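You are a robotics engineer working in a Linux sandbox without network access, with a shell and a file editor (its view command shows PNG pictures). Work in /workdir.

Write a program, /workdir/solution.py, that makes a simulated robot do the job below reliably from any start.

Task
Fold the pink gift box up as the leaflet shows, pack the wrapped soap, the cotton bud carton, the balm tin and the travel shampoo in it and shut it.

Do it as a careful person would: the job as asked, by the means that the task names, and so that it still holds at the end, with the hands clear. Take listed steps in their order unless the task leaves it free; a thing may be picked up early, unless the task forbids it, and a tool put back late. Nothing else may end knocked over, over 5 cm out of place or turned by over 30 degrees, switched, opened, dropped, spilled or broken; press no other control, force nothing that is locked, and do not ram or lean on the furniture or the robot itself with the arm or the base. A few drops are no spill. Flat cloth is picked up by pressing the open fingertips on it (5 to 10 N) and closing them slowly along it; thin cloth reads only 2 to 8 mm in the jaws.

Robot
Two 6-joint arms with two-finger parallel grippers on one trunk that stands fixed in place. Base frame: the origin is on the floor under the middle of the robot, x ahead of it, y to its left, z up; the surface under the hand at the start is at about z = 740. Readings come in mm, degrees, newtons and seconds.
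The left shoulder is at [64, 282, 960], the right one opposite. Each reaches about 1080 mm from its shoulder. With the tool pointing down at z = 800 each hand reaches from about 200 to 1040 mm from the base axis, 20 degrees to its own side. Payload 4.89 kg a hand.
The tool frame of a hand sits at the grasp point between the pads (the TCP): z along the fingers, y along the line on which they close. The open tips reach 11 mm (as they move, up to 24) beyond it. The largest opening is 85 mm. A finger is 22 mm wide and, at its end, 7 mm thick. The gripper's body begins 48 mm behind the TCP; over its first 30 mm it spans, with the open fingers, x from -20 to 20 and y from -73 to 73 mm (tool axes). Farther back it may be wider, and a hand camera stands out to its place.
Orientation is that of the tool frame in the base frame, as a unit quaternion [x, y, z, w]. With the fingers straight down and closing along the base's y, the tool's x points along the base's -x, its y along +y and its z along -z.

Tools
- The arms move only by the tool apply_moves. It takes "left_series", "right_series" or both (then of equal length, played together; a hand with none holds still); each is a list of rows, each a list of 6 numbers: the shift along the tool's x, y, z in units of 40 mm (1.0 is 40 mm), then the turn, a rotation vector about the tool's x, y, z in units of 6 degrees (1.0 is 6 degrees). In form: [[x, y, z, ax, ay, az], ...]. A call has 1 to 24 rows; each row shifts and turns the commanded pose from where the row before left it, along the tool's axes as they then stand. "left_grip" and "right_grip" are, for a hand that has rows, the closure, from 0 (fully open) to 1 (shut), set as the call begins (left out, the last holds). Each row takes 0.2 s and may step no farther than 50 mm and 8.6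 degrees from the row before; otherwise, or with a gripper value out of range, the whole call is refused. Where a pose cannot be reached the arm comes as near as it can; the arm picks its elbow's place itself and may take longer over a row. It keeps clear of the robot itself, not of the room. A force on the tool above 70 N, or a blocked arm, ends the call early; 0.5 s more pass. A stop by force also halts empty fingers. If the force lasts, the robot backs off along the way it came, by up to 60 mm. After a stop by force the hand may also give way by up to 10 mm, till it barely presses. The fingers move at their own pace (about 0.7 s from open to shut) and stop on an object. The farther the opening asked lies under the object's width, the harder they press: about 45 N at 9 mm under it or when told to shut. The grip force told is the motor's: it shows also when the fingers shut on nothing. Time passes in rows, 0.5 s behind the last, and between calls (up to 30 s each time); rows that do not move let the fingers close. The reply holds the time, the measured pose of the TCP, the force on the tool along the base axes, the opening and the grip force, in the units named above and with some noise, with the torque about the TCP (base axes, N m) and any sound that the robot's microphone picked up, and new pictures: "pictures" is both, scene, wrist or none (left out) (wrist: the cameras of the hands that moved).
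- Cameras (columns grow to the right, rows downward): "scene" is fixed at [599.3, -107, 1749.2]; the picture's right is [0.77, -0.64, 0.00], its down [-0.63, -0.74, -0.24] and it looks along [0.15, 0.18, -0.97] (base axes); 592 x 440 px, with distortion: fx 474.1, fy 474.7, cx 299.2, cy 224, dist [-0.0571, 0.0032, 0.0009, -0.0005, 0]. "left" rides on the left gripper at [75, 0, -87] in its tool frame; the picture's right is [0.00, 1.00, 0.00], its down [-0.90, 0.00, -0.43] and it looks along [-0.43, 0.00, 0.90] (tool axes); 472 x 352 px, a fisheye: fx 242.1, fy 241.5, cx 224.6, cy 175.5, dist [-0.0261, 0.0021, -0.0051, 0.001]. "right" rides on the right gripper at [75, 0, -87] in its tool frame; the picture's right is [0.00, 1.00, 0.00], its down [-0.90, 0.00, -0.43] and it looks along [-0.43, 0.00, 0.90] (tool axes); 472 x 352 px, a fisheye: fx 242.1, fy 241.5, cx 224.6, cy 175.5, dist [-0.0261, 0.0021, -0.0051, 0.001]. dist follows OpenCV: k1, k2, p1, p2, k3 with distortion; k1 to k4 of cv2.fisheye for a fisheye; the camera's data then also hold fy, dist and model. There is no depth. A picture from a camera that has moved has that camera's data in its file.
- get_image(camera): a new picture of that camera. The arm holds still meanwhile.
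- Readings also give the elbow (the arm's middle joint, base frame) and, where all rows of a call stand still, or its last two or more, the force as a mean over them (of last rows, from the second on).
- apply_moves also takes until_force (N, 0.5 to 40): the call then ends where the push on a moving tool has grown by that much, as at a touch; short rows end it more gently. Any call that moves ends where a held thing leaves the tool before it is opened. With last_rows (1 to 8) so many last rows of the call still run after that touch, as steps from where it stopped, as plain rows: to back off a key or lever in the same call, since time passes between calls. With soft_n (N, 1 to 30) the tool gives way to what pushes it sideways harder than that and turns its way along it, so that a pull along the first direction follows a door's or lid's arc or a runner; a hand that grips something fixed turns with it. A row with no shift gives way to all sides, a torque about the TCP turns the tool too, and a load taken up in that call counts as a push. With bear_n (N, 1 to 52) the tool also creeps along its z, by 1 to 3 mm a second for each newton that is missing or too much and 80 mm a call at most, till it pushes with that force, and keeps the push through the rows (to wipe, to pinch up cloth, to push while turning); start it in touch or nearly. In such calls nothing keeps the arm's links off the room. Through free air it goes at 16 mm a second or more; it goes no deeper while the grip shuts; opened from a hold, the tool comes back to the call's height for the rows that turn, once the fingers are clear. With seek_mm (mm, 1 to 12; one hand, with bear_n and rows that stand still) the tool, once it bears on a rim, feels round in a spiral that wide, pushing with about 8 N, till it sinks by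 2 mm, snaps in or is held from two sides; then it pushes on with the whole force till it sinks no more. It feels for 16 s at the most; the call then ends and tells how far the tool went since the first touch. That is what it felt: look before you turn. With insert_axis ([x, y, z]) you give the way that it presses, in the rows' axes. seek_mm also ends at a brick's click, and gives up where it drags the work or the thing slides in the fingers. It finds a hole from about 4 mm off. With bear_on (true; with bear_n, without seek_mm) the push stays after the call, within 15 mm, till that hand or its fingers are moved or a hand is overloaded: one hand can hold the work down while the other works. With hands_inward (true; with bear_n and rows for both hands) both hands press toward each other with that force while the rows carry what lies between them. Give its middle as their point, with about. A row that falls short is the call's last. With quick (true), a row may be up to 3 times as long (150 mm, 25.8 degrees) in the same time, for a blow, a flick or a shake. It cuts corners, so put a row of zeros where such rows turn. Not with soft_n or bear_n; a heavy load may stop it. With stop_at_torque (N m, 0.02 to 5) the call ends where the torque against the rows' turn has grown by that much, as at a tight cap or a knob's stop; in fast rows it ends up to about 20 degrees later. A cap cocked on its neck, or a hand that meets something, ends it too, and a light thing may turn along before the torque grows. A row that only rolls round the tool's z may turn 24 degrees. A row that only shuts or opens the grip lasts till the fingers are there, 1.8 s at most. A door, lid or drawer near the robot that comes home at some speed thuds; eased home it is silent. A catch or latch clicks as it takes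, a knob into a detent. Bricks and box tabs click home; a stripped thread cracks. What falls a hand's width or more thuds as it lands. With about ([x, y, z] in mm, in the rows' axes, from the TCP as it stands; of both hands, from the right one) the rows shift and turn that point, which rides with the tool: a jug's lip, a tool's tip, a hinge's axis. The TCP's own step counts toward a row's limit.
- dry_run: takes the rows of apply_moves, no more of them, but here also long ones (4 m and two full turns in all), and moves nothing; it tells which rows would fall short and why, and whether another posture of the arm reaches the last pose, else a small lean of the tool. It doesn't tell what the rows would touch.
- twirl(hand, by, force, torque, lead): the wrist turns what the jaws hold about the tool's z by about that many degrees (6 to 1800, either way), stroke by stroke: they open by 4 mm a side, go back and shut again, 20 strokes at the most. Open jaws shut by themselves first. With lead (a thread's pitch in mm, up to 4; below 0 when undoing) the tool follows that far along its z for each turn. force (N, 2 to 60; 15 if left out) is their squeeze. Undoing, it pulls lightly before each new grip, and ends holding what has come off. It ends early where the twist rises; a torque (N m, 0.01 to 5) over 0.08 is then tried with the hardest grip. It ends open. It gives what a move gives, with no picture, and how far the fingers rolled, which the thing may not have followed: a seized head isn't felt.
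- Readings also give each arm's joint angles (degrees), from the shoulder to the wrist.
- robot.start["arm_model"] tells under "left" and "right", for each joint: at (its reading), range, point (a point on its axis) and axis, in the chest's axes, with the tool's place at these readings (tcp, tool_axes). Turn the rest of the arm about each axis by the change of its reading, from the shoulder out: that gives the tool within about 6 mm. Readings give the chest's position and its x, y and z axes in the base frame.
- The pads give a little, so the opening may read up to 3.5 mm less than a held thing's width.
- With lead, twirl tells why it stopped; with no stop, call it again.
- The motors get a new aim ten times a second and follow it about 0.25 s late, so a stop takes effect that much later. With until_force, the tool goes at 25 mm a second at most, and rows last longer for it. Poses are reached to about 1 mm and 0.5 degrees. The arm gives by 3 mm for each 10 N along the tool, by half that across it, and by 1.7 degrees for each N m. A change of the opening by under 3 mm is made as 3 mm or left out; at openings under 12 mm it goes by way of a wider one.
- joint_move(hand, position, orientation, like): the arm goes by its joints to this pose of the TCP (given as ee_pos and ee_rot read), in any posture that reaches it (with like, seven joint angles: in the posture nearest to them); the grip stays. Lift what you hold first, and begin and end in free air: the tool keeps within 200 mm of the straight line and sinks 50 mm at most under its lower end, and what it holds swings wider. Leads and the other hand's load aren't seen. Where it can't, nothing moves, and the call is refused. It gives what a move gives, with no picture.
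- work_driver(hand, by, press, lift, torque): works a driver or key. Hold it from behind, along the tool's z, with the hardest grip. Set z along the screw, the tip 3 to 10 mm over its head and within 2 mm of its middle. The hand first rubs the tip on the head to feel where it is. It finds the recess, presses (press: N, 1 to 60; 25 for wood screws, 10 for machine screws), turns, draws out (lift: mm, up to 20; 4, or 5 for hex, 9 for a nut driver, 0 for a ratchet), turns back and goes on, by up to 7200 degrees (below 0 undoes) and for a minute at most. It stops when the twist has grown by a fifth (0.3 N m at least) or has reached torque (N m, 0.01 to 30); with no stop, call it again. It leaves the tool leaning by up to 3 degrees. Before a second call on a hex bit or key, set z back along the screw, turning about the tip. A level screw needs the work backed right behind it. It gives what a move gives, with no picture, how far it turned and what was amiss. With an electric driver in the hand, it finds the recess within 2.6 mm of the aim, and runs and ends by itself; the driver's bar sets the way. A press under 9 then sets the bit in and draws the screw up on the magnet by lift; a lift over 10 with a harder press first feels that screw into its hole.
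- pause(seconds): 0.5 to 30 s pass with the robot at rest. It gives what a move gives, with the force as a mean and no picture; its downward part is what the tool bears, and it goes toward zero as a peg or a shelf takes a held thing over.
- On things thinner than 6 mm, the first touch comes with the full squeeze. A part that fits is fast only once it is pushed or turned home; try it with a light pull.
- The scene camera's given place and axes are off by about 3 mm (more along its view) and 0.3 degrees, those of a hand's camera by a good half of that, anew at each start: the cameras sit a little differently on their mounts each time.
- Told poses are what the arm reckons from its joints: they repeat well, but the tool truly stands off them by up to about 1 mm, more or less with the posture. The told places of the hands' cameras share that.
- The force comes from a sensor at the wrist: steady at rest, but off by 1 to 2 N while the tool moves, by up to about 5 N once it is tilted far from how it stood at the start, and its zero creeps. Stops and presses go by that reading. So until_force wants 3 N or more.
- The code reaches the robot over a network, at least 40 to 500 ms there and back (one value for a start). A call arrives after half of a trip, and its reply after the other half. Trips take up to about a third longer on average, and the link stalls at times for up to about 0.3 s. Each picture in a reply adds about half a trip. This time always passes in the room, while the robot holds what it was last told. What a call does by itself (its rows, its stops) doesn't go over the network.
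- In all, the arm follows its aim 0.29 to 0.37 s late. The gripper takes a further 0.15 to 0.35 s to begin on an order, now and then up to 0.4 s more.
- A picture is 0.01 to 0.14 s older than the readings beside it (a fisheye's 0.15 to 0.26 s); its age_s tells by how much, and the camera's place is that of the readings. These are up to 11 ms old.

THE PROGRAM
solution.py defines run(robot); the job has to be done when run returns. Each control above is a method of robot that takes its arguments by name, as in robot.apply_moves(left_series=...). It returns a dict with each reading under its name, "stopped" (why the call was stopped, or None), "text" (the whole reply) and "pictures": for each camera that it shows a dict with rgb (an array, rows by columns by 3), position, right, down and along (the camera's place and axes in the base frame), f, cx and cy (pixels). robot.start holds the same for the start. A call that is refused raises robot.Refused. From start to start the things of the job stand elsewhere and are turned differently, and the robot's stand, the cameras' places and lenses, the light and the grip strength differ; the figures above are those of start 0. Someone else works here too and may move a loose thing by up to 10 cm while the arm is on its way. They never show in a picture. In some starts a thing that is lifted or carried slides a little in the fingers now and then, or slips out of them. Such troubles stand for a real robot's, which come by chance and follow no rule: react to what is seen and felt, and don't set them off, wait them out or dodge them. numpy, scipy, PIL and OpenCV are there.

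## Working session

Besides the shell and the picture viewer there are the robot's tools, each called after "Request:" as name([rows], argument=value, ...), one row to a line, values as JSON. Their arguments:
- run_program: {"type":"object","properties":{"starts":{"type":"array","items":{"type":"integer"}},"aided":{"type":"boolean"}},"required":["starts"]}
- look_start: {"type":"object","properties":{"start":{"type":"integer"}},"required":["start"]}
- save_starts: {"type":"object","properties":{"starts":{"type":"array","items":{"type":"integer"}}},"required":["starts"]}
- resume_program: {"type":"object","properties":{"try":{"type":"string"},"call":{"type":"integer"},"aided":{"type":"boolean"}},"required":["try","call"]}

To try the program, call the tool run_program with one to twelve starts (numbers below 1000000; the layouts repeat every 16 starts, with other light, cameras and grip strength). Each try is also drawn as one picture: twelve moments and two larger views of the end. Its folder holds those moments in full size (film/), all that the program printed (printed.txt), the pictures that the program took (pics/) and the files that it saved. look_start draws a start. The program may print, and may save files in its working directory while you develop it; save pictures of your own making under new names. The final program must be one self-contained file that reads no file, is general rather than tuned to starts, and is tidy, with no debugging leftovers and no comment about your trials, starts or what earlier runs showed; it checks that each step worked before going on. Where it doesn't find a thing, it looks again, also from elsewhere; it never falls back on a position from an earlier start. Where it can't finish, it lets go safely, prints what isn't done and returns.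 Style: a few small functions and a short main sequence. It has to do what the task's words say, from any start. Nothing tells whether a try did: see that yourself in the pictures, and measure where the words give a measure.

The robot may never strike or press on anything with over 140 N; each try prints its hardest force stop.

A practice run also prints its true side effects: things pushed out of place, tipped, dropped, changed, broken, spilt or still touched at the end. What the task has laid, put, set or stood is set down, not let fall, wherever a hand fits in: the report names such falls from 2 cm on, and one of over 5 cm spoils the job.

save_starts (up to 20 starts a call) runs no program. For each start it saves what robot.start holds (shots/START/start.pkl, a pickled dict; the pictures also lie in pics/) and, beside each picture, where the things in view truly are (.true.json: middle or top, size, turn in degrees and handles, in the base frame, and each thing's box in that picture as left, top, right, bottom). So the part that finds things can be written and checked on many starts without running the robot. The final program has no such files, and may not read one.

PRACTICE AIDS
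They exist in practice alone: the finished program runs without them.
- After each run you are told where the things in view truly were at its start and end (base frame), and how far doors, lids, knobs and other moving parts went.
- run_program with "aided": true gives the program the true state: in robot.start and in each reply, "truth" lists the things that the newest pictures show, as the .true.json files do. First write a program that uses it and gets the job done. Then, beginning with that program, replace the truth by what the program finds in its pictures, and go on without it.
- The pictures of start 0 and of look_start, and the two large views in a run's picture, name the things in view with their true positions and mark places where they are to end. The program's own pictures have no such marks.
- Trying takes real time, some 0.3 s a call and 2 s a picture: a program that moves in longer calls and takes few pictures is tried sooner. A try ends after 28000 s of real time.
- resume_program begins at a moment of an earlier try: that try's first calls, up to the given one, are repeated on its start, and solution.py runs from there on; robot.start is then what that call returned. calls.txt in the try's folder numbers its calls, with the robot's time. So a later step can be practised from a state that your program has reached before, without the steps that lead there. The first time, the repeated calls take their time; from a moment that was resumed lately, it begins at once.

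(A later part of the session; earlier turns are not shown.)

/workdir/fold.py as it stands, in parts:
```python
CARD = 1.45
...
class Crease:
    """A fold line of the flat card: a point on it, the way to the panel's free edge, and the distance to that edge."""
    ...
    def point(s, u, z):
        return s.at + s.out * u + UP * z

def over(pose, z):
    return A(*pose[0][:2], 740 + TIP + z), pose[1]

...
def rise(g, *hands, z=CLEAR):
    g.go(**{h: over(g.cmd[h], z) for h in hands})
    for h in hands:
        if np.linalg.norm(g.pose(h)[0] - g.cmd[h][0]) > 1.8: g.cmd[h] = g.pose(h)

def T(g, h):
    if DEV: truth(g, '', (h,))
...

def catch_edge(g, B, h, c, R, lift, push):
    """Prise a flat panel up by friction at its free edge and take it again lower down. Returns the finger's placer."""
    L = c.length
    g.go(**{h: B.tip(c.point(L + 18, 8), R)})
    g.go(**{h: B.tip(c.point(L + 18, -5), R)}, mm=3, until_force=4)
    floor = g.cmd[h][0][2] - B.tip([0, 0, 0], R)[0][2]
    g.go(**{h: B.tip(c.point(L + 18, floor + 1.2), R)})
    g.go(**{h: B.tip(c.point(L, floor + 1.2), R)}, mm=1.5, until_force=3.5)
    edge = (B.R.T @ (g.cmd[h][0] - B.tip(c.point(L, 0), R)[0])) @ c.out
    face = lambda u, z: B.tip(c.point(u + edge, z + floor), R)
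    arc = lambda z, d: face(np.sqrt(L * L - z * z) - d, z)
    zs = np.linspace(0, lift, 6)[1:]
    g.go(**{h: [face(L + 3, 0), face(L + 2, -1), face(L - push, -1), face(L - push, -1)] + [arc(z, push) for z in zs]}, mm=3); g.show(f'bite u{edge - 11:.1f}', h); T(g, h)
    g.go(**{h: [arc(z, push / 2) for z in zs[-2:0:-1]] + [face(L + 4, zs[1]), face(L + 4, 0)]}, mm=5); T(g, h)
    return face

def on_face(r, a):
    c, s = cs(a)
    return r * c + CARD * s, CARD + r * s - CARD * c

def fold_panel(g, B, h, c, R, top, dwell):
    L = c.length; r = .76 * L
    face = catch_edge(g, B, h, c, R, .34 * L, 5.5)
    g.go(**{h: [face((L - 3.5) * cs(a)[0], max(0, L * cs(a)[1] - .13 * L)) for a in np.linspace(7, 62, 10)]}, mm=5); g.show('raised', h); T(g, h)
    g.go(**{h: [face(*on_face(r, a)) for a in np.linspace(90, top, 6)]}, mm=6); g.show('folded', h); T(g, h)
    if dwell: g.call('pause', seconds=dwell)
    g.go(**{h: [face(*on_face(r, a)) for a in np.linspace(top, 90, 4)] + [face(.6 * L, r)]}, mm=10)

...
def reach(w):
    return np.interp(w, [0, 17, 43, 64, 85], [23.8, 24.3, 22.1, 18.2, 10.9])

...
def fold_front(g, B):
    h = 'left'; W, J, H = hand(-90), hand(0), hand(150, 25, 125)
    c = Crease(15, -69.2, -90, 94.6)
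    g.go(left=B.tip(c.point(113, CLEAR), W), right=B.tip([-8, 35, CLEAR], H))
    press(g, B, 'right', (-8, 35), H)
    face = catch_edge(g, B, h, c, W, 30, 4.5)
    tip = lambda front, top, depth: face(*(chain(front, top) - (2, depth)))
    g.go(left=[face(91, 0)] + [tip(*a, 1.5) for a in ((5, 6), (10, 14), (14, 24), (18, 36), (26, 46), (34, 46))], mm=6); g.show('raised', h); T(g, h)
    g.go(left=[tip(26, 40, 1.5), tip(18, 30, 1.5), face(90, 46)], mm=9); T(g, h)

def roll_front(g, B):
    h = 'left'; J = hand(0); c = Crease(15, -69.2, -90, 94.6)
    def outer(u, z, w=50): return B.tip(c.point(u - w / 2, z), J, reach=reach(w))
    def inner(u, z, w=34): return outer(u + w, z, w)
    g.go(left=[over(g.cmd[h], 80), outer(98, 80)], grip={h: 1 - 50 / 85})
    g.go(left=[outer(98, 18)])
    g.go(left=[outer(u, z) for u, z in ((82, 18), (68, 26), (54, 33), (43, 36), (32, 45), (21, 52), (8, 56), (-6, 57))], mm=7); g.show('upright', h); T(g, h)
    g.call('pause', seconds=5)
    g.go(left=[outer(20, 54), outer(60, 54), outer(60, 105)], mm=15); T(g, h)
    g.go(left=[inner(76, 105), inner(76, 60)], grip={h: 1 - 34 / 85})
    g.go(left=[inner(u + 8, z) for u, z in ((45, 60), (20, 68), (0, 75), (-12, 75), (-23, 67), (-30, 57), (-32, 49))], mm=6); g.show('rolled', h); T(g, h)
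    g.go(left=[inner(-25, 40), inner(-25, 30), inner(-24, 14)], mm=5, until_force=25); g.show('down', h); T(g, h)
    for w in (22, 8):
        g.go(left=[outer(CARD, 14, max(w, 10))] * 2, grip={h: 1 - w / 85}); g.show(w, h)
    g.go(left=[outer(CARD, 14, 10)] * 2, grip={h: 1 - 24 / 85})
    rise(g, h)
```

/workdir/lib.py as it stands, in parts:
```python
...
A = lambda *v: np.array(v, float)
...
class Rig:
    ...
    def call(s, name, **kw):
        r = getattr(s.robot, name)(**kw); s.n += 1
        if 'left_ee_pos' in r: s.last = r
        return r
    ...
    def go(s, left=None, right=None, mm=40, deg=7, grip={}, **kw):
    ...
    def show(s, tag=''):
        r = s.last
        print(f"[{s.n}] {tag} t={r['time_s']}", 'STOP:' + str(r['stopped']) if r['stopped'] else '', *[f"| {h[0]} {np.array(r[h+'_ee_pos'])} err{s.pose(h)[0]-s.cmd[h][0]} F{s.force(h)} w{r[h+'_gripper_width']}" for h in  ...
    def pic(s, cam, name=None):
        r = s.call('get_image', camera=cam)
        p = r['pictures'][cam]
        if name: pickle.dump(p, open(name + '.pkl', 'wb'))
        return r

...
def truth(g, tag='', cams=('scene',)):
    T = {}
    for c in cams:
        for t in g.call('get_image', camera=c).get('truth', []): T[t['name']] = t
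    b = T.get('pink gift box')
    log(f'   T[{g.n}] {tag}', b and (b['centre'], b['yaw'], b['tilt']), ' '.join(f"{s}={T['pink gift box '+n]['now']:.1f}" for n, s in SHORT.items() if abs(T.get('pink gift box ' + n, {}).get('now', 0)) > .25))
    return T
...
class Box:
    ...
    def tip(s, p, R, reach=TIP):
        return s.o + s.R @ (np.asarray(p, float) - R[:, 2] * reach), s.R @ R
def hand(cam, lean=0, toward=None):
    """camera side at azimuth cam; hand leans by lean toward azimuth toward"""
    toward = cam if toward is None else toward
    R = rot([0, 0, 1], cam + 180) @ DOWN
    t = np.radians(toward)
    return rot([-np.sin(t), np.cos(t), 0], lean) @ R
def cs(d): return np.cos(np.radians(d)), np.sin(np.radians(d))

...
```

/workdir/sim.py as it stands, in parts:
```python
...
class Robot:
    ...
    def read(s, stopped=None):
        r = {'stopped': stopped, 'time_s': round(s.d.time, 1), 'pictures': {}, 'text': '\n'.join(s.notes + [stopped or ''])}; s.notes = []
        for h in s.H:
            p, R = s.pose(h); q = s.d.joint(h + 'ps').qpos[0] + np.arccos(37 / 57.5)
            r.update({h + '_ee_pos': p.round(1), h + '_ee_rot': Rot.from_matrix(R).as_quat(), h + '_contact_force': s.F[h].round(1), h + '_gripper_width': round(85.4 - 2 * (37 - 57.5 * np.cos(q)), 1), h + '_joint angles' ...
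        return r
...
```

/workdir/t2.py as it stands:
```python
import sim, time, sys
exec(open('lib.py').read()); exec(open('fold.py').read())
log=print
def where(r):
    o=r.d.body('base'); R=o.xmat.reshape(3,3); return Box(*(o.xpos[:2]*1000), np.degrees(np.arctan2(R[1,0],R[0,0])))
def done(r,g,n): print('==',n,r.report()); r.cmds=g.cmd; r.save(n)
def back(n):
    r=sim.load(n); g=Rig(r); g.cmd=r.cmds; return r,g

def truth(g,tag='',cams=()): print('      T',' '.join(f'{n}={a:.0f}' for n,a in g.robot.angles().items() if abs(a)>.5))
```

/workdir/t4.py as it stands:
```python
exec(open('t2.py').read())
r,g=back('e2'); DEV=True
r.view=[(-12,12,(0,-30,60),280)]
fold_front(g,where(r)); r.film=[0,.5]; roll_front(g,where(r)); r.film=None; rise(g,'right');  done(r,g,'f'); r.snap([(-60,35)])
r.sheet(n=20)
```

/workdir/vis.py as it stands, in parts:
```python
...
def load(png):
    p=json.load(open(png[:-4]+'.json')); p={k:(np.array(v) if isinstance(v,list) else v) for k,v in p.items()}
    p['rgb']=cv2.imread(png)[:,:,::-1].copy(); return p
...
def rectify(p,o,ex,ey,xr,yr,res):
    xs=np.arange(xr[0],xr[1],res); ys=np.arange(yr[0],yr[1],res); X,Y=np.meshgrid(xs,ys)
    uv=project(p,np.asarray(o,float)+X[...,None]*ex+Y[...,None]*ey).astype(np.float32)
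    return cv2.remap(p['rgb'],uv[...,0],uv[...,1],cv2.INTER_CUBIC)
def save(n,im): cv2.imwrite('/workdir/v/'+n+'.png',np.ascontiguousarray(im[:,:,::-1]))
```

```bash
cd /workdir
python - <<'EOF'
s=open('fold.py').read()
a=s.index('def catch_edge'); b=s.index('def on_face')
s=s[:a]+'''def find_edge(g, B, h, c, R):
    """Feel for the table and for a flat panel's free edge. Returns the placer of the finger's face."""
    L = c.length
    g.go(**{h: B.tip(c.point(L + 18, 8), R)})
    g.go(**{h: B.tip(c.point(L + 18, -5), R)}, mm=3, until_force=4)
    floor = g.cmd[h][0][2] - B.tip([0, 0, 0], R)[0][2]
    g.go(**{h: B.tip(c.point(L + 18, floor + 1.2), R)})
    g.go(**{h: B.tip(c.point(L, floor + 1.2), R)}, mm=1.5, until_force=3.5)
    edge = (B.R.T @ (g.cmd[h][0] - B.tip(c.point(L, 0), R)[0])) @ c.out
    log(f'floor {floor:.1f} edge {edge - 11:.1f}')
    return lambda u, z: B.tip(c.point(u + edge, z + floor), R)

def circle(face, r, top, step=4):
    return [face(*(r * A(*cs(a)))) for a in np.linspace(0, top, int(top / step) + 1)]

def prise(g, h, face, L, top, push):
    """Bend a flat panel up by friction at its free edge and let it back, so that the edge stays off the table."""
    r = L - push
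    g.go(**{h: [face(L + 3, 0), face(L + 2, -1), face(r, -1), face(r, -1)] + circle(face, r, top)[1:]}, mm=3 + L / 50); g.show('bite', h); T(g, h)
    g.go(**{h: circle(face, L - push / 2, top)[:1:-1] + [face(L + 4, L / 8), face(L + 4, 0)]}, mm=8); T(g, h)

'''+s[b:]
s=s.replace("face = catch_edge(g, B, h, c, R, .34 * L, 5.5)","face = find_edge(g, B, h, c, R); prise(g, h, face, L, 21, 5.5)")
a=s.index('    face = catch_edge(g, B, h, c, W, 30, 4.5)'); b=s.index('    g.go(left=[inner(-25, 40)')
s=s[:a]+'''    face = find_edge(g, B, h, c, W); prise(g, h, face, c.length, 30, 5.3)
    g.go(left=circle(face, 90, 55), mm=6); g.show('raised', h); T(g, h)
    g.go(left=[face(30, 76), face(-4, 76)], mm=7); g.show('upright', h); T(g, h)
    g.call('pause', seconds=5)
    g.go(left=[face(30, 72), face(80, 60)], mm=15); T(g, h)

def roll_front(g, B):
    h = 'left'; J = hand(0); c = Crease(15, -69.2, -90, 94.6)
    def outer(u, z, w=50): return B.tip(c.point(u - w / 2, z), J, reach=reach(w))
    def inner(u, z, w=34): return outer(u + w, z, w)
    g.go(left=[over(g.cmd[h], 100), inner(88, 100), inner(88, 58)], grip={h: 1 - 34 / 85})
    g.go(left=[inner(u + 8, z) for u, z in ((56, 58), (25, 72), (0, 80), (-14, 78), (-25, 69), (-31, 58), (-32, 49))], mm=6); g.show('rolled', h); T(g, h)
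'''+s[b:]
open('fold.py','w').write(s)
EOF
python t4.py | cut -c1-250 | sed 's/R=.. L=.. Rbe=.. Lbe=..//'; grep -n "press" runs/013_start1/log.txt; sed -n 64,76p runs/013_start1/calls.txt | tr '\n' ';'
```

```text
[4] press | r e[-0.2  0.   9.1] F[ 4.   3.4 31.8] 
floor -0.3 edge -0.2
[9] bite | l e[2.8 0.  1.1] F[11.   0.2  3. ] 
      T  Rfe=89 Lfe=88 front=20 top=10 inner=9
      T  Rfe=89 Lfe=88 front=9
[12] raised | l e[ 1.3 -0.1  1.2] F[ 5.3 -0.6  3. ] 
      T  Rfe=89 Lfe=88 front=48 top=7 inner=6
[13] upright | l e[ 0.4 -0.1  0.5] F[ 1.8 -0.1  1.4] 
      T  Rfe=90 Lfe=90 front=90 top=3 inner=2
      T  Rfe=89 Lfe=88 front=53 top=1 inner=1
[18] rolled | l e[-0.2 -0.1  1.6] F[-0.4 -0.3  4.2] w34.3 
      T  Rfe=90 Lfe=90 front=88 top=83 inner=6
[19] down | l e[-1.  -0.1  2.5] F[-3.6 -0.1  6.4] w34.7 
      T  Rfe=90 Lfe=90 front=90 top=99 inner=51
[20] 22 | l e[-0.4 -0.   1.3] F[-1.4 -0.   3.3] w22.9 
[21] 8 | l e[ 0.3 -0.1  0.7] F[ 1.3 -0.1  1.7] w9.7 sound: click 
== f t=145 box [596.3  -1.9 741.6] yaw 90.4 tilt 0 R=91/159 L=90/159 Rbe=98/167 Lbe=97/165 Rfe=90/151 Lfe=90/149 front=89/90 top=96/100 inner=83/83
      r_pad>base:45 l_pad>table:9 l_pad>inner:17 l_back>inner:3 l_pad>front:35 {'x': 154, 'z': 73, 'q6': 72, 'gap': 36}
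1:[4] press | r e[0.  0.  8.3] F[-8.1 -2.9 30.9]
6:[21] press | l e[-0.3  0.3  8.4] F[-8.   1.3 32.4]
18:[55] press | r e[0.1 0.2 8.3] F[-8.  -3.2 30.8]
22:[73] press | r e[-0.2  0.   8.4] F[-5.7 -4.1 31. ]
64 155.6 s apply_moves;65 159.1 s apply_moves;66 163.2 s apply_moves;67 167.8 s pause;68 170.3 s apply_moves;69 173.4 s apply_moves;70 174.8 s apply_moves;71 176.3 s apply_moves;72 176.4 s get_image;73 176.5 s get_image;74 176.6 s get_image;75 180.1 s apply_moves;76 181.4 s apply_moves;
```

```bash
cd /workdir && cat > e.py <<'EOF'
def seen(g, cams=('scene',)):
    b = truth(g, 'box', cams).get('pink gift box'); return Box(*b['centre'][:2], b['yaw'])
def run(robot):
    global DEV
    g = Rig(robot); B = Box(662, 3.5, 92); ALL = ('scene', 'left', 'right')
    DEV = True
    fold_front(g, B); roll_front(g, B); rise(g, 'right'); B = seen(g, ALL)
EOF
cat lib.py fold.py e.py > solution.py
```

```text
(no output)
```

Request:
resume_program(try="013_start1", call=71, aided=true)

```text
start 1: the program ran to its end; ended at 237 s after 34 calls; force stops 0; side effects: none; picture: runs/014_start1/film.png
truly, at the start (base frame, mm): pink gift box middle [762.0, 54.0, 741.0], turned 109.0 degrees; wrapped soap middle [646.0, 351.0, 749.0], turned -95.0 degrees; pink gift box inside top [760.0, 53.0, 743.0], turned 109.0 degrees; cotton bud carton middle [816.0, 398.0, 749.0], turned -90.0 degrees; balm tin middle [781.0, -297.0, 749.0], turned 160.0 degrees; travel shampoo middle [872.0, -137.0, 749.0], turned -43.0 degrees; pink gift box left lid wing middle [620.0, -93.0, 741.0], turned to 0.0 degrees (shut 90.0, open 0.0); pink gift box lid flap middle [515.0, -29.0, 741.0], turned to 0.0 degrees (shut 90.0, open 0.0); pink gift box lid middle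 [593.0, -3.0, 741.0], turned to 0.0 degrees (shut 90.0, open 0.0); pink gift box left back ear middle [709.0, -74.0, 741.0], turned to 0.0 degrees (shut 90.0, open 0.0); pink gift box right side middle [728.0, 153.0, 741.0], turned to 0.0 degrees (shut 90.0, open 0.0); pink gift box right back ear middle [642.0, 123.0, 741.0], turned to 0.0 degrees (shut 90.0, open 0.0); pink gift box back wall middle [675.0, 25.0, 741.0], turned to -0.0 degrees (shut 90.0, open 0.0); pink gift box right front ear middle [818.0, 183.0, 741.0], turned to -0.0 degrees (shut 90.0, open 0.0); pink gift box right lid wing middle [560.0, 85.0, 741.0], turned to 0.0 degrees (shut 90.0, open 0.0); pink gift box left side middle [795.0, -45.0, 741.0], turned to 0.0 degrees (shut 90.0, open 0.0)
truly, at the end (base frame, mm): pink gift box middle [663.0, 4.0, 742.0], turned 92.0 degrees; wrapped soap middle [646.0, 351.0, 749.0], turned -95.0 degrees; pink gift box inside top [661.0, 4.0, 743.0], turned 92.0 degrees; cotton bud carton middle [816.0, 398.0, 749.0], turned -90.0 degrees; balm tin middle [781.0, -297.0, 749.0], turned 160.0 degrees; travel shampoo middle [872.0, -137.0, 749.0], turned -43.0 degrees; pink gift box inner wall middle [739.0, 6.0, 795.0], turned to 41.3 degrees (shut 90.0, open 0.0); pink gift box wall top middle [759.0, 7.0, 780.0], turned to 54.5 degrees (shut 90.0, open 0.0); pink gift box left back ear middle [602.0, -55.0, 764.0], turned to 95.7 degrees (shut 90.0, open 0.0); pink gift box right front ear middle [728.0, 59.0, 764.0], turned to 87.3 degrees (shut 90.0, open 0.0); pink gift box front wall middle [746.0, 6.0, 759.0], turned to 51.8 degrees (shut 90.0, open 0.0); pink gift box right back ear middle [598.0, 58.0, 764.0], turned to 94.6 degrees (shut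 90.0, open 0.0); pink gift box left front ear middle [732.0, -47.0, 764.0], turned to 87.3 degrees (shut 90.0, open 0.0); pink gift box left side middle [666.0, -78.0, 764.0], turned to 90.0 degrees (shut 90.0, open 0.0); pink gift box back wall middle [571.0, 1.0, 742.0], turned to 0.1 degrees (shut 90.0, open 0.0); pink gift box right side middle [660.0, 85.0, 764.0], turned to 90.0 degrees (shut 90.0, open 0.0)
truly, parts that move: pink gift box left lid wing turns from 90 (shut) to 0 (open) degrees: 0 at the start, 0 to 0 on the way, 0 at the end; pink gift box lid flap turns from 90 (shut) to 0 (open) degrees: 0 at the start, 0 to 0 on the way, 0 at the end; pink gift box lid turns from 90 (shut) to 0 (open) degrees: 0 at the start, 0 to 0 on the way, -0 at the end; pink gift box left back ear turns from 90 (shut) to 0 (open) degrees: 0 at the start, -68.3 to 161.9 on the way, 95.7 at the end; pink gift box right side turns from 90 (shut) to 0 (open) degrees: 0 at the start, 0 to 157.4 on the way, 90 at the end; pink gift box right back ear turns from 90 (shut) to 0 (open) degrees: 0 at the start, -68 to 159.6 on the way, 94.6 at the end; pink gift box back wall turns from 90 (shut) to 0 (open) degrees: -0 at the start, -0 to 0.2 on the way, 0.1 at the end; pink gift box right front ear turns from 90 (shut) to 0 (open) degrees: -0 at the start, -68 to 148 on the way, 87.3 at the end
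```

```bash
cd /workdir; cat $(ls -d runs/*|tail -1)/log.txt | cut -c1-220 | sed 's/Rbe=[0-9.]* Lbe=[0-9.]*//'
```

```text
[4] press | r e[-0.1  0.1  8. ] F[-5.4 -3.2 31.4]
floor -0.3 edge 0.3
[9] bite | l e[1.4 1.2 1.5] F[5.6 1.4 1.1]
   T[10]  ([662.0, 4.0, 741.0], 92.0, 0)  Rfe=85.6 Lfe=86.4 R=91.4 L=90.4 front=13.2 top=18.0 inner=14.1
   T[12]  ([662.0, 4.0, 741.0], 92.0, 0)  Rfe=85.6 Lfe=86.4 R=91.4 L=90.4 top=2.2 inner=-1.3
[14] raised | l e[1.5 0.9 1.3] F[3.8 0.1 1.5]
   T[15]  ([662.0, 4.0, 741.0], 92.0, 0)  Rfe=86.4 Lfe=86.7 R=90.1 L=90.3 front=40.4 top=18.0 inner=11.6
[16] upright | l e[1.  1.3 1. ] F[2.3 0.2 1.9]
   T[17]  ([662.0, 4.0, 741.0], 92.0, 0)  Rfe=89.0 Lfe=89.0 R=89.6 L=89.9 front=80.6 top=24.1 inner=6.8
   T[20]  ([663.0, 4.0, 741.0], 92.0, 0)  Rfe=86.4 Lfe=86.7 R=89.6 L=89.9 front=44.9 top=13.2 inner=1.4
[23] rolled | l e[-0.6  0.6  1.2] F[-0.1  0.1  4.5] w34.0
   T[24]  ([663.0, 4.0, 741.0], 92.0, 0)  Rfe=89.6 Lfe=89.6 R=89.3 L=89.7 front=90.0 top=76.1 inner=11.2
[25] down | l e[-1.3  0.6  1.3] F[-2.4  0.5  3.9] w34.4
   T[26]  ([663.0, 4.0, 741.0], 92.0, 0)  Rfe=90.0 Lfe=90.0 R=90.0 L=90.0 front=90.5 top=98.0 inner=50.1
[27] 22 | l e[-0.3  0.9 -0.5] F[ 1.1 -0.1  1.2] w23.5
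[28] 8 | l e[-2.2  0.5 -0.2] F[-5.1 -1.2  2.2] w18.5
   T[34] box ([663.0, 4.0, 742.0], 92.0, 0)  Rfe=87.3 Lfe=87.3 R=90.0 L=90.0 front=51.8 top=54.5 inner=41.3
```

```bash
cd /workdir && sed -n '70,105p' runs/014_start1/calls.txt | tr '\n' ';'; ls runs/014_start1/pics | tr '\n' ' '
```

```text
70 174.8 s apply_moves;71 176.3 s apply_moves;72 179.7 s apply_moves;73 181.1 s apply_moves;74 182.3 s apply_moves;75 184.0 s apply_moves;76 185.3 s apply_moves;77 187.1 s apply_moves;78 188.1 s apply_moves;79 190.1 s apply_moves;80 194.7 s apply_moves;81 194.7 s get_image;82 197.3 s apply_moves;83 197.4 s get_image;84 202.9 s apply_moves;85 204.5 s apply_moves;86 204.5 s get_image;87 207.1 s apply_moves;88 207.2 s get_image;89 212.7 s pause;90 214.9 s apply_moves;91 214.9 s get_image;92 219.1 s apply_moves;93 224.6 s apply_moves;94 225.8 s apply_moves;95 225.8 s get_image;96 228.4 s apply_moves;97 228.5 s get_image;98 230.3 s apply_moves;99 232.1 s apply_moves;100 234.1 s apply_moves;101 235.4 s apply_moves;102 236.9 s apply_moves;103 237.0 s get_image;104 237.1 s get_image;105 237.2 s get_image;107_left.json 107_left.png 109_left.json 109_left.png 112_left.json 112_left.png 115_left.json 115_left.png 118_left.json 118_left.png 123_left.json 123_left.png 125_left.json 125_left.png 132_scene.json 132_scene.png 133_left.json 133_left.png 134_right.json 134_right.png 
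```

```bash
cd /workdir && cat > e.py <<'EOF'
def seen(g, cams=('scene',)):
    b = truth(g, 'box', cams).get('pink gift box'); return Box(*b['centre'][:2], b['yaw'])
def run(robot):
    global DEV
    g = Rig(robot); B = Box(662, 3.5, 92); ALL = ('scene', 'left', 'right')
    DEV = True
    h = 'left'; J = hand(0); c = Crease(15, -69.2, -90, 94.6)
    def outer(u, z, w=50): return B.tip(c.point(u - w / 2, z), J, reach=reach(w))
    for w in (22, 17, 8):
        g.go(left=[outer(CARD, 14, max(w, 17))] * 2, grip={h: 1 - w / 85}); g.show(w, h); log(g.last['left_grasp_force']); T(g, h)
    g.pic('right')
    for z in (17, 20, 24):
        g.go(left=[outer(CARD, z, 14)] * 2); g.show(z); T(g, h)
    g.pic('right')
    g.go(left=[outer(CARD, 14, 10)] * 2); g.show(14); T(g, h)
    g.go(left=[outer(CARD, 14, 10)] * 2, grip={h: 1 - 24 / 85})
    rise(g, h); rise(g, 'right'); B = seen(g, ALL)
EOF
cat lib.py fold.py e.py > solution.py
```

```text
(no output)
```

Request:
resume_program(try="014_start1", call=96, aided=true)

```text
start 1: the program ran to its end; ended at 244 s after 22 calls; force stops 0; side effects: none; picture: runs/015_start1/film.png
truly, at the start (base frame, mm): pink gift box middle [762.0, 54.0, 741.0], turned 109.0 degrees; wrapped soap middle [646.0, 351.0, 749.0], turned -95.0 degrees; pink gift box inside top [760.0, 53.0, 743.0], turned 109.0 degrees; cotton bud carton middle [816.0, 398.0, 749.0], turned -90.0 degrees; balm tin middle [781.0, -297.0, 749.0], turned 160.0 degrees; travel shampoo middle [872.0, -137.0, 749.0], turned -43.0 degrees; pink gift box left lid wing middle [620.0, -93.0, 741.0], turned to 0.0 degrees (shut 90.0, open 0.0); pink gift box lid flap middle [515.0, -29.0, 741.0], turned to 0.0 degrees (shut 90.0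, open 0.0); pink gift box lid middle [593.0, -3.0, 741.0], turned to 0.0 degrees (shut 90.0, open 0.0); pink gift box left back ear middle [709.0, -74.0, 741.0], turned to 0.0 degrees (shut 90.0, open 0.0); pink gift box right side middle [728.0, 153.0, 741.0], turned to 0.0 degrees (shut 90.0, open 0.0); pink gift box right back ear middle [642.0, 123.0, 741.0], turned to 0.0 degrees (shut 90.0, open 0.0); pink gift box back wall middle [675.0, 25.0, 741.0], turned to -0.0 degrees (shut 90.0, open 0.0); pink gift box right front ear middle [818.0, 183.0, 741.0], turned to -0.0 degrees (shut 90.0, open 0.0); pink gift box right lid wing middle [560.0, 85.0, 741.0], turned to 0.0 degrees (shut 90.0, open 0.0); pink gift box left side middle [795.0, -45.0, 741.0], turned to 0.0 degrees (shut 90.0, open 0.0)
truly, at the end (base frame, mm): pink gift box middle [663.0, 4.0, 742.0], turned 92.0 degrees; wrapped soap middle [646.0, 351.0, 749.0], turned -95.0 degrees; pink gift box inside top [661.0, 4.0, 743.0], turned 92.0 degrees; cotton bud carton middle [816.0, 398.0, 749.0], turned -90.0 degrees; balm tin middle [781.0, -297.0, 749.0], turned 160.0 degrees; travel shampoo middle [872.0, -137.0, 749.0], turned -43.0 degrees; pink gift box wall top middle [729.0, 6.0, 787.0], turned to 76.2 degrees (shut 90.0, open 0.0); pink gift box left back ear middle [602.0, -55.0, 764.0], turned to 95.7 degrees (shut 90.0, open 0.0); pink gift box inner wall middle [725.0, 6.0, 766.0], turned to 102.7 degrees (shut 90.0, open 0.0); pink gift box front wall middle [732.0, 6.0, 764.0], turned to 89.6 degrees (shut 90.0, open 0.0); pink gift box right back ear middle [598.0, 58.0, 764.0], turned to 94.6 degrees (shut 90.0, open 0.0); pink gift box left side middle [666.0, -78.0, 764.0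], turned to 90.0 degrees (shut 90.0, open 0.0); pink gift box back wall middle [571.0, 1.0, 742.0], turned to 0.0 degrees (shut 90.0, open 0.0); pink gift box right side middle [660.0, 85.0, 764.0], turned to 90.0 degrees (shut 90.0, open 0.0); pink gift box lid middle [485.0, -2.0, 742.0], turned to -0.0 degrees (shut 90.0, open 0.0); pink gift box left lid wing middle [485.0, -96.0, 742.0], turned to 0.0 degrees (shut 90.0, open 0.0)
truly, parts that move: pink gift box left lid wing turns from 90 (shut) to 0 (open) degrees: 0 at the start, 0 to 0 on the way, 0 at the end; pink gift box lid flap turns from 90 (shut) to 0 (open) degrees: 0 at the start, 0 to 0 on the way, 0 at the end; pink gift box lid turns from 90 (shut) to 0 (open) degrees: 0 at the start, 0 to 0 on the way, -0 at the end; pink gift box left back ear turns from 90 (shut) to 0 (open) degrees: 0 at the start, 0 to 95.7 on the way, 95.7 at the end; pink gift box right side turns from 90 (shut) to 0 (open) degrees: 0 at the start, 0 to 92 on the way, 90 at the end; pink gift box right back ear turns from 90 (shut) to 0 (open) degrees: 0 at the start, 0 to 94.6 on the way, 94.6 at the end; pink gift box back wall turns from 90 (shut) to 0 (open) degrees: -0 at the start, -0 to 2.1 on the way, 0 at the end; pink gift box right front ear turns from 90 (shut) to 0 (open) degrees: -0 at the start, -0 to 90.1 on the way, 89.6 at the end
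```

```bash
cd /workdir; cat $(ls -d runs/*|tail -1)/log.txt | cut -c1-220 | sed 's/Rbe=[0-9.]* Lbe=[0-9.]*//'; ls $(ls -d runs/*|tail -1)/pics | grep png | tr '\n' ' '
```

```text
[1] 22 | l e[-0.1  0.4 -1.6] F[-2.3  1.6  2.1] w23.5
3.1
   T[2]  ([663.0, 4.0, 741.0], 92.0, 0)  Rfe=89.6 Lfe=89.6 R=90.0 L=90.0 front=90.0 top=97.4 inner=58.6
[3] 17 | l e[-0.7  0.3 -1.6] F[-2.3  0.3  0.7] w21.6
17.5
   T[4]  ([663.0, 4.0, 741.0], 92.0, 0)  Rfe=89.5 Lfe=89.5 R=90.0 L=90.0 front=88.6 top=93.4 inner=66.3
[5] 8 | l e[ 0.3  0.1 -1.6] F[-0.7 -0.1  0.2] w19.5
29.4
   T[6]  ([663.0, 4.0, 741.0], 92.0, 0)  Rfe=89.5 Lfe=89.5 R=90.0 L=90.0 front=89.0 top=84.8 inner=78.6
[8] 17 | l e[ 2.5  0.5 -2.7] F[ 4.7  0.4 -4.3] w10.5 | r e[0.4 0.  0.1] F[-2.3 -0.9 31.6]
   T[9]  ([663.0, 4.0, 742.0], 92.0, 0)  Rfe=89.7 Lfe=89.7 R=90.0 L=90.0 front=90.1 top=69.3 inner=109.0
[10] 20 | l e[ 2.6  0.5 -3.9] F[ 3.6  1.  -6.2] w9.2 | r e[0.3 0.  0.4] F[-2.9 -1.1 32.4]
   T[11]  ([663.0, 4.0, 743.0], 92.0, 1)  Rfe=89.6 Lfe=89.6 R=90.0 L=90.0 back=0.9 front=89.9 top=71.2 inner=108.9
[12] 24 | l e[ 2.1  0.3 -5. ] F[ 2.5  1.6 -9. ] w9.7 | r e[0.2 0.1 0.8] F[-3.4 -1.3 33.5]
   T[13]  ([663.0, 4.0, 744.0], 92.0, 2)  Rfe=89.6 Lfe=89.6 R=90.0 L=90.0 back=2.1 front=89.9 top=71.1 inner=109.0
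[15] 14 | l e[ 1.1  0.4 -0.1] F[-0.8  1.   3.3] w9.2 | r e[ 0.5 -0.2 -0.3] F[-1.9 -1.5 30.6]
   T[16]  ([663.0, 4.0, 741.0], 92.0, 0)  Rfe=89.7 Lfe=89.7 R=90.0 L=90.0 front=90.1 top=73.4 inner=106.9
   T[22] box ([663.0, 4.0, 742.0], 92.0, 0)  Rfe=89.6 R=90.0 L=90.0 front=89.6 top=76.2 inner=102.7
128_left.png 131_left.png 133_left.png 134_right.png 136_left.png 138_left.png 140_left.png 141_right.png 143_left.png 147_scene.png 148_left.png 149_right.png 
```

```bash
cd /workdir && python - <<'EOF'
import cv2,numpy as np
d='runs/015_start1/pics/'
I=[cv2.resize(cv2.imread(d+n),None,fx=1.5,fy=1.5,interpolation=cv2.INTER_CUBIC) for n in ('134_right.png','141_right.png','148_left.png','149_right.png')]
cv2.imwrite('v/a.png',np.vstack([np.hstack(I[:2]),np.hstack(I[2:])]))
EOF
cat runs/015_start1/printed.txt | head; sed -n '96,120p' runs/015_start1/calls.txt | tr '\n' ';'
```

```text
96 228.4 s apply_moves;97 230.2 s apply_moves;98 230.3 s get_image;99 232.1 s apply_moves;100 232.2 s get_image;101 233.6 s apply_moves;102 233.6 s get_image;103 233.7 s get_image;104 235.6 s apply_moves;105 235.6 s get_image;106 236.8 s apply_moves;107 236.8 s get_image;108 238.0 s apply_moves;109 238.1 s get_image;110 238.2 s get_image;111 239.3 s apply_moves;112 239.4 s get_image;113 241.2 s apply_moves;114 242.5 s apply_moves;115 243.8 s apply_moves;116 243.9 s get_image;117 244.0 s get_image;118 244.1 s get_image;
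```

View /workdir/v/a.png

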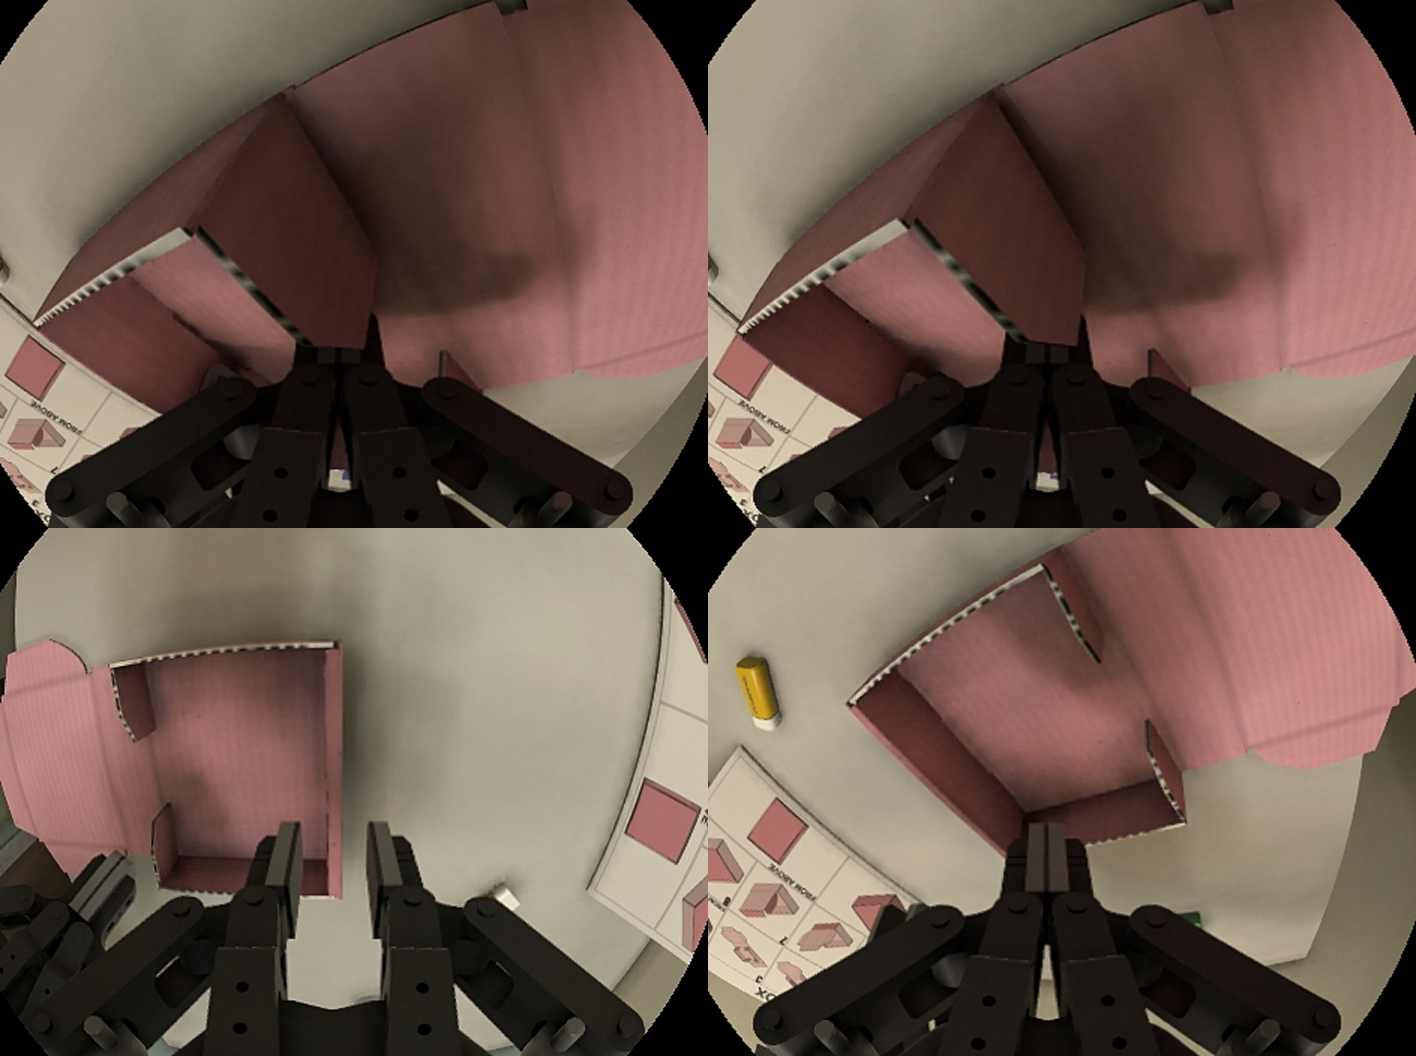

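```bash
cd /workdir
ls -la v/; cat vis.py
```

```text
total 11856
drwxr-xr-x 2 agent agent    4096 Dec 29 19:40 .
drwxr-xr-x 7 agent agent    4096 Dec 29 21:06 ..
-rw-r--r-- 1 agent agent 1621909 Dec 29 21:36 a.png
-rw-r--r-- 1 agent agent 2968183 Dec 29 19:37 all0.png
-rw-r--r-- 1 agent agent 2929076 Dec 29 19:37 all1.png
-rw-r--r-- 1 agent agent 2199958 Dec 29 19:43 b.png
-rw-r--r-- 1 agent agent 2403258 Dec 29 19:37 s0.png
import numpy as np, cv2, json, pickle
def load(png):
    p=json.load(open(png[:-4]+'.json')); p={k:(np.array(v) if isinstance(v,list) else v) for k,v in p.items()}
    p['rgb']=cv2.imread(png)[:,:,::-1].copy(); return p
def project(p,P):
    P=np.asarray(P,float); d=P-p['position']; x,y,z=d@p['right'],d@p['down'],d@p['along']; k=p.get('dist',np.zeros(5))
    if p.get('model')=='fisheye':
        r=np.hypot(x,y)+1e-9; t=np.arctan2(r,z); s=t*(1+k[0]*t**2+k[1]*t**4+k[2]*t**6+k[3]*t**8)/r; u,v=x*s,y*s
    else:
        x,y=x/z,y/z; r2=x*x+y*y; s=1+k[0]*r2+k[1]*r2**2+k[4]*r2**3
        u=x*s+2*k[2]*x*y+k[3]*(r2+2*x*x); v=y*s+k[2]*(r2+2*y*y)+2*k[3]*x*y
    return np.stack([p['cx']+p['f']*u,p['cy']+p.get('fy',p['f'])*v],-1)
def rectify(p,o,ex,ey,xr,yr,res):
    xs=np.arange(xr[0],xr[1],res); ys=np.arange(yr[0],yr[1],res); X,Y=np.meshgrid(xs,ys)
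    uv=project(p,np.asarray(o,float)+X[...,None]*ex+Y[...,None]*ey).astype(np.float32)
    return cv2.remap(p['rgb'],uv[...,0],uv[...,1],cv2.INTER_CUBIC)
def save(n,im): cv2.imwrite('/workdir/v/'+n+'.png',np.ascontiguousarray(im[:,:,::-1]))
```

View /workdir/v/all0.png

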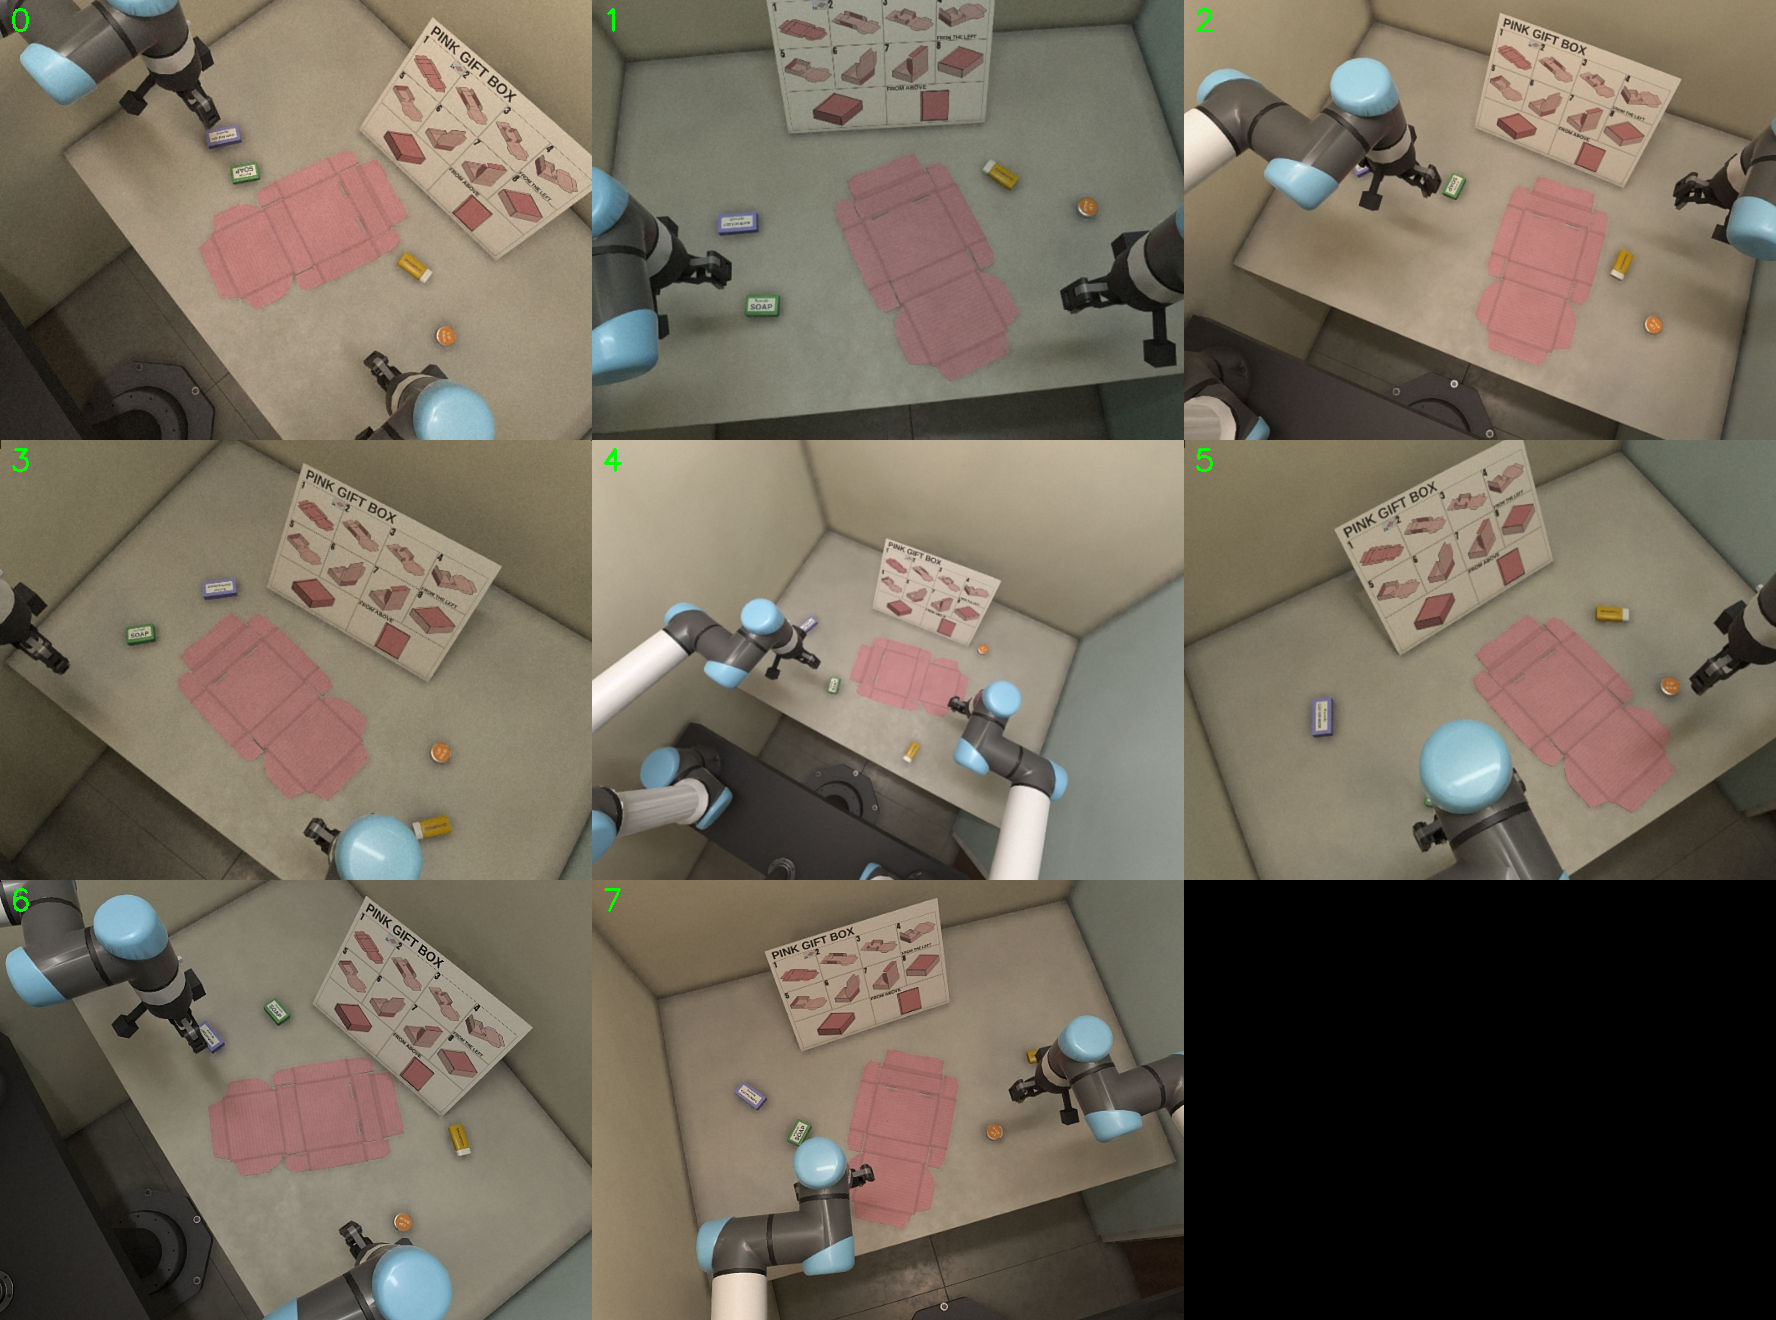

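```bash
cd /workdir && cat > top16.py <<'EOF'
import vis, numpy as np, cv2
ims=[]
for s in range(16):
    p=vis.load(f'shots/{s}/pics/000_scene.png') if True else None
    im=vis.rectify(p,[0,0,740],np.array([0,-1.,0]),np.array([-1.,0,0]),(-640,640),(-1150,-200),3.2)
    for x in range(300,1101,100):
        r=int((1150-x)/3.2); cv2.line(im,(0,r),(8,r),(255,0,0),1); cv2.line(im,(196,r),(204,r),(255,0,0),1); cv2.putText(im,str(x),(9,r+4),0,.33,(255,255,0))
    cv2.putText(im,str(s),(360,20),0,.7,(0,255,0),2); ims.append(im)
vis.save('a',np.vstack([np.hstack(ims[i:i+4]) for i in range(0,16,4)]))
EOF
ls shots/0/pics; python top16.py
```

```text
000_left.json
000_left.png
000_left.true.json
000_right.json
000_right.png
000_right.true.json
000_scene.json
000_scene.png
000_scene.true.json
```

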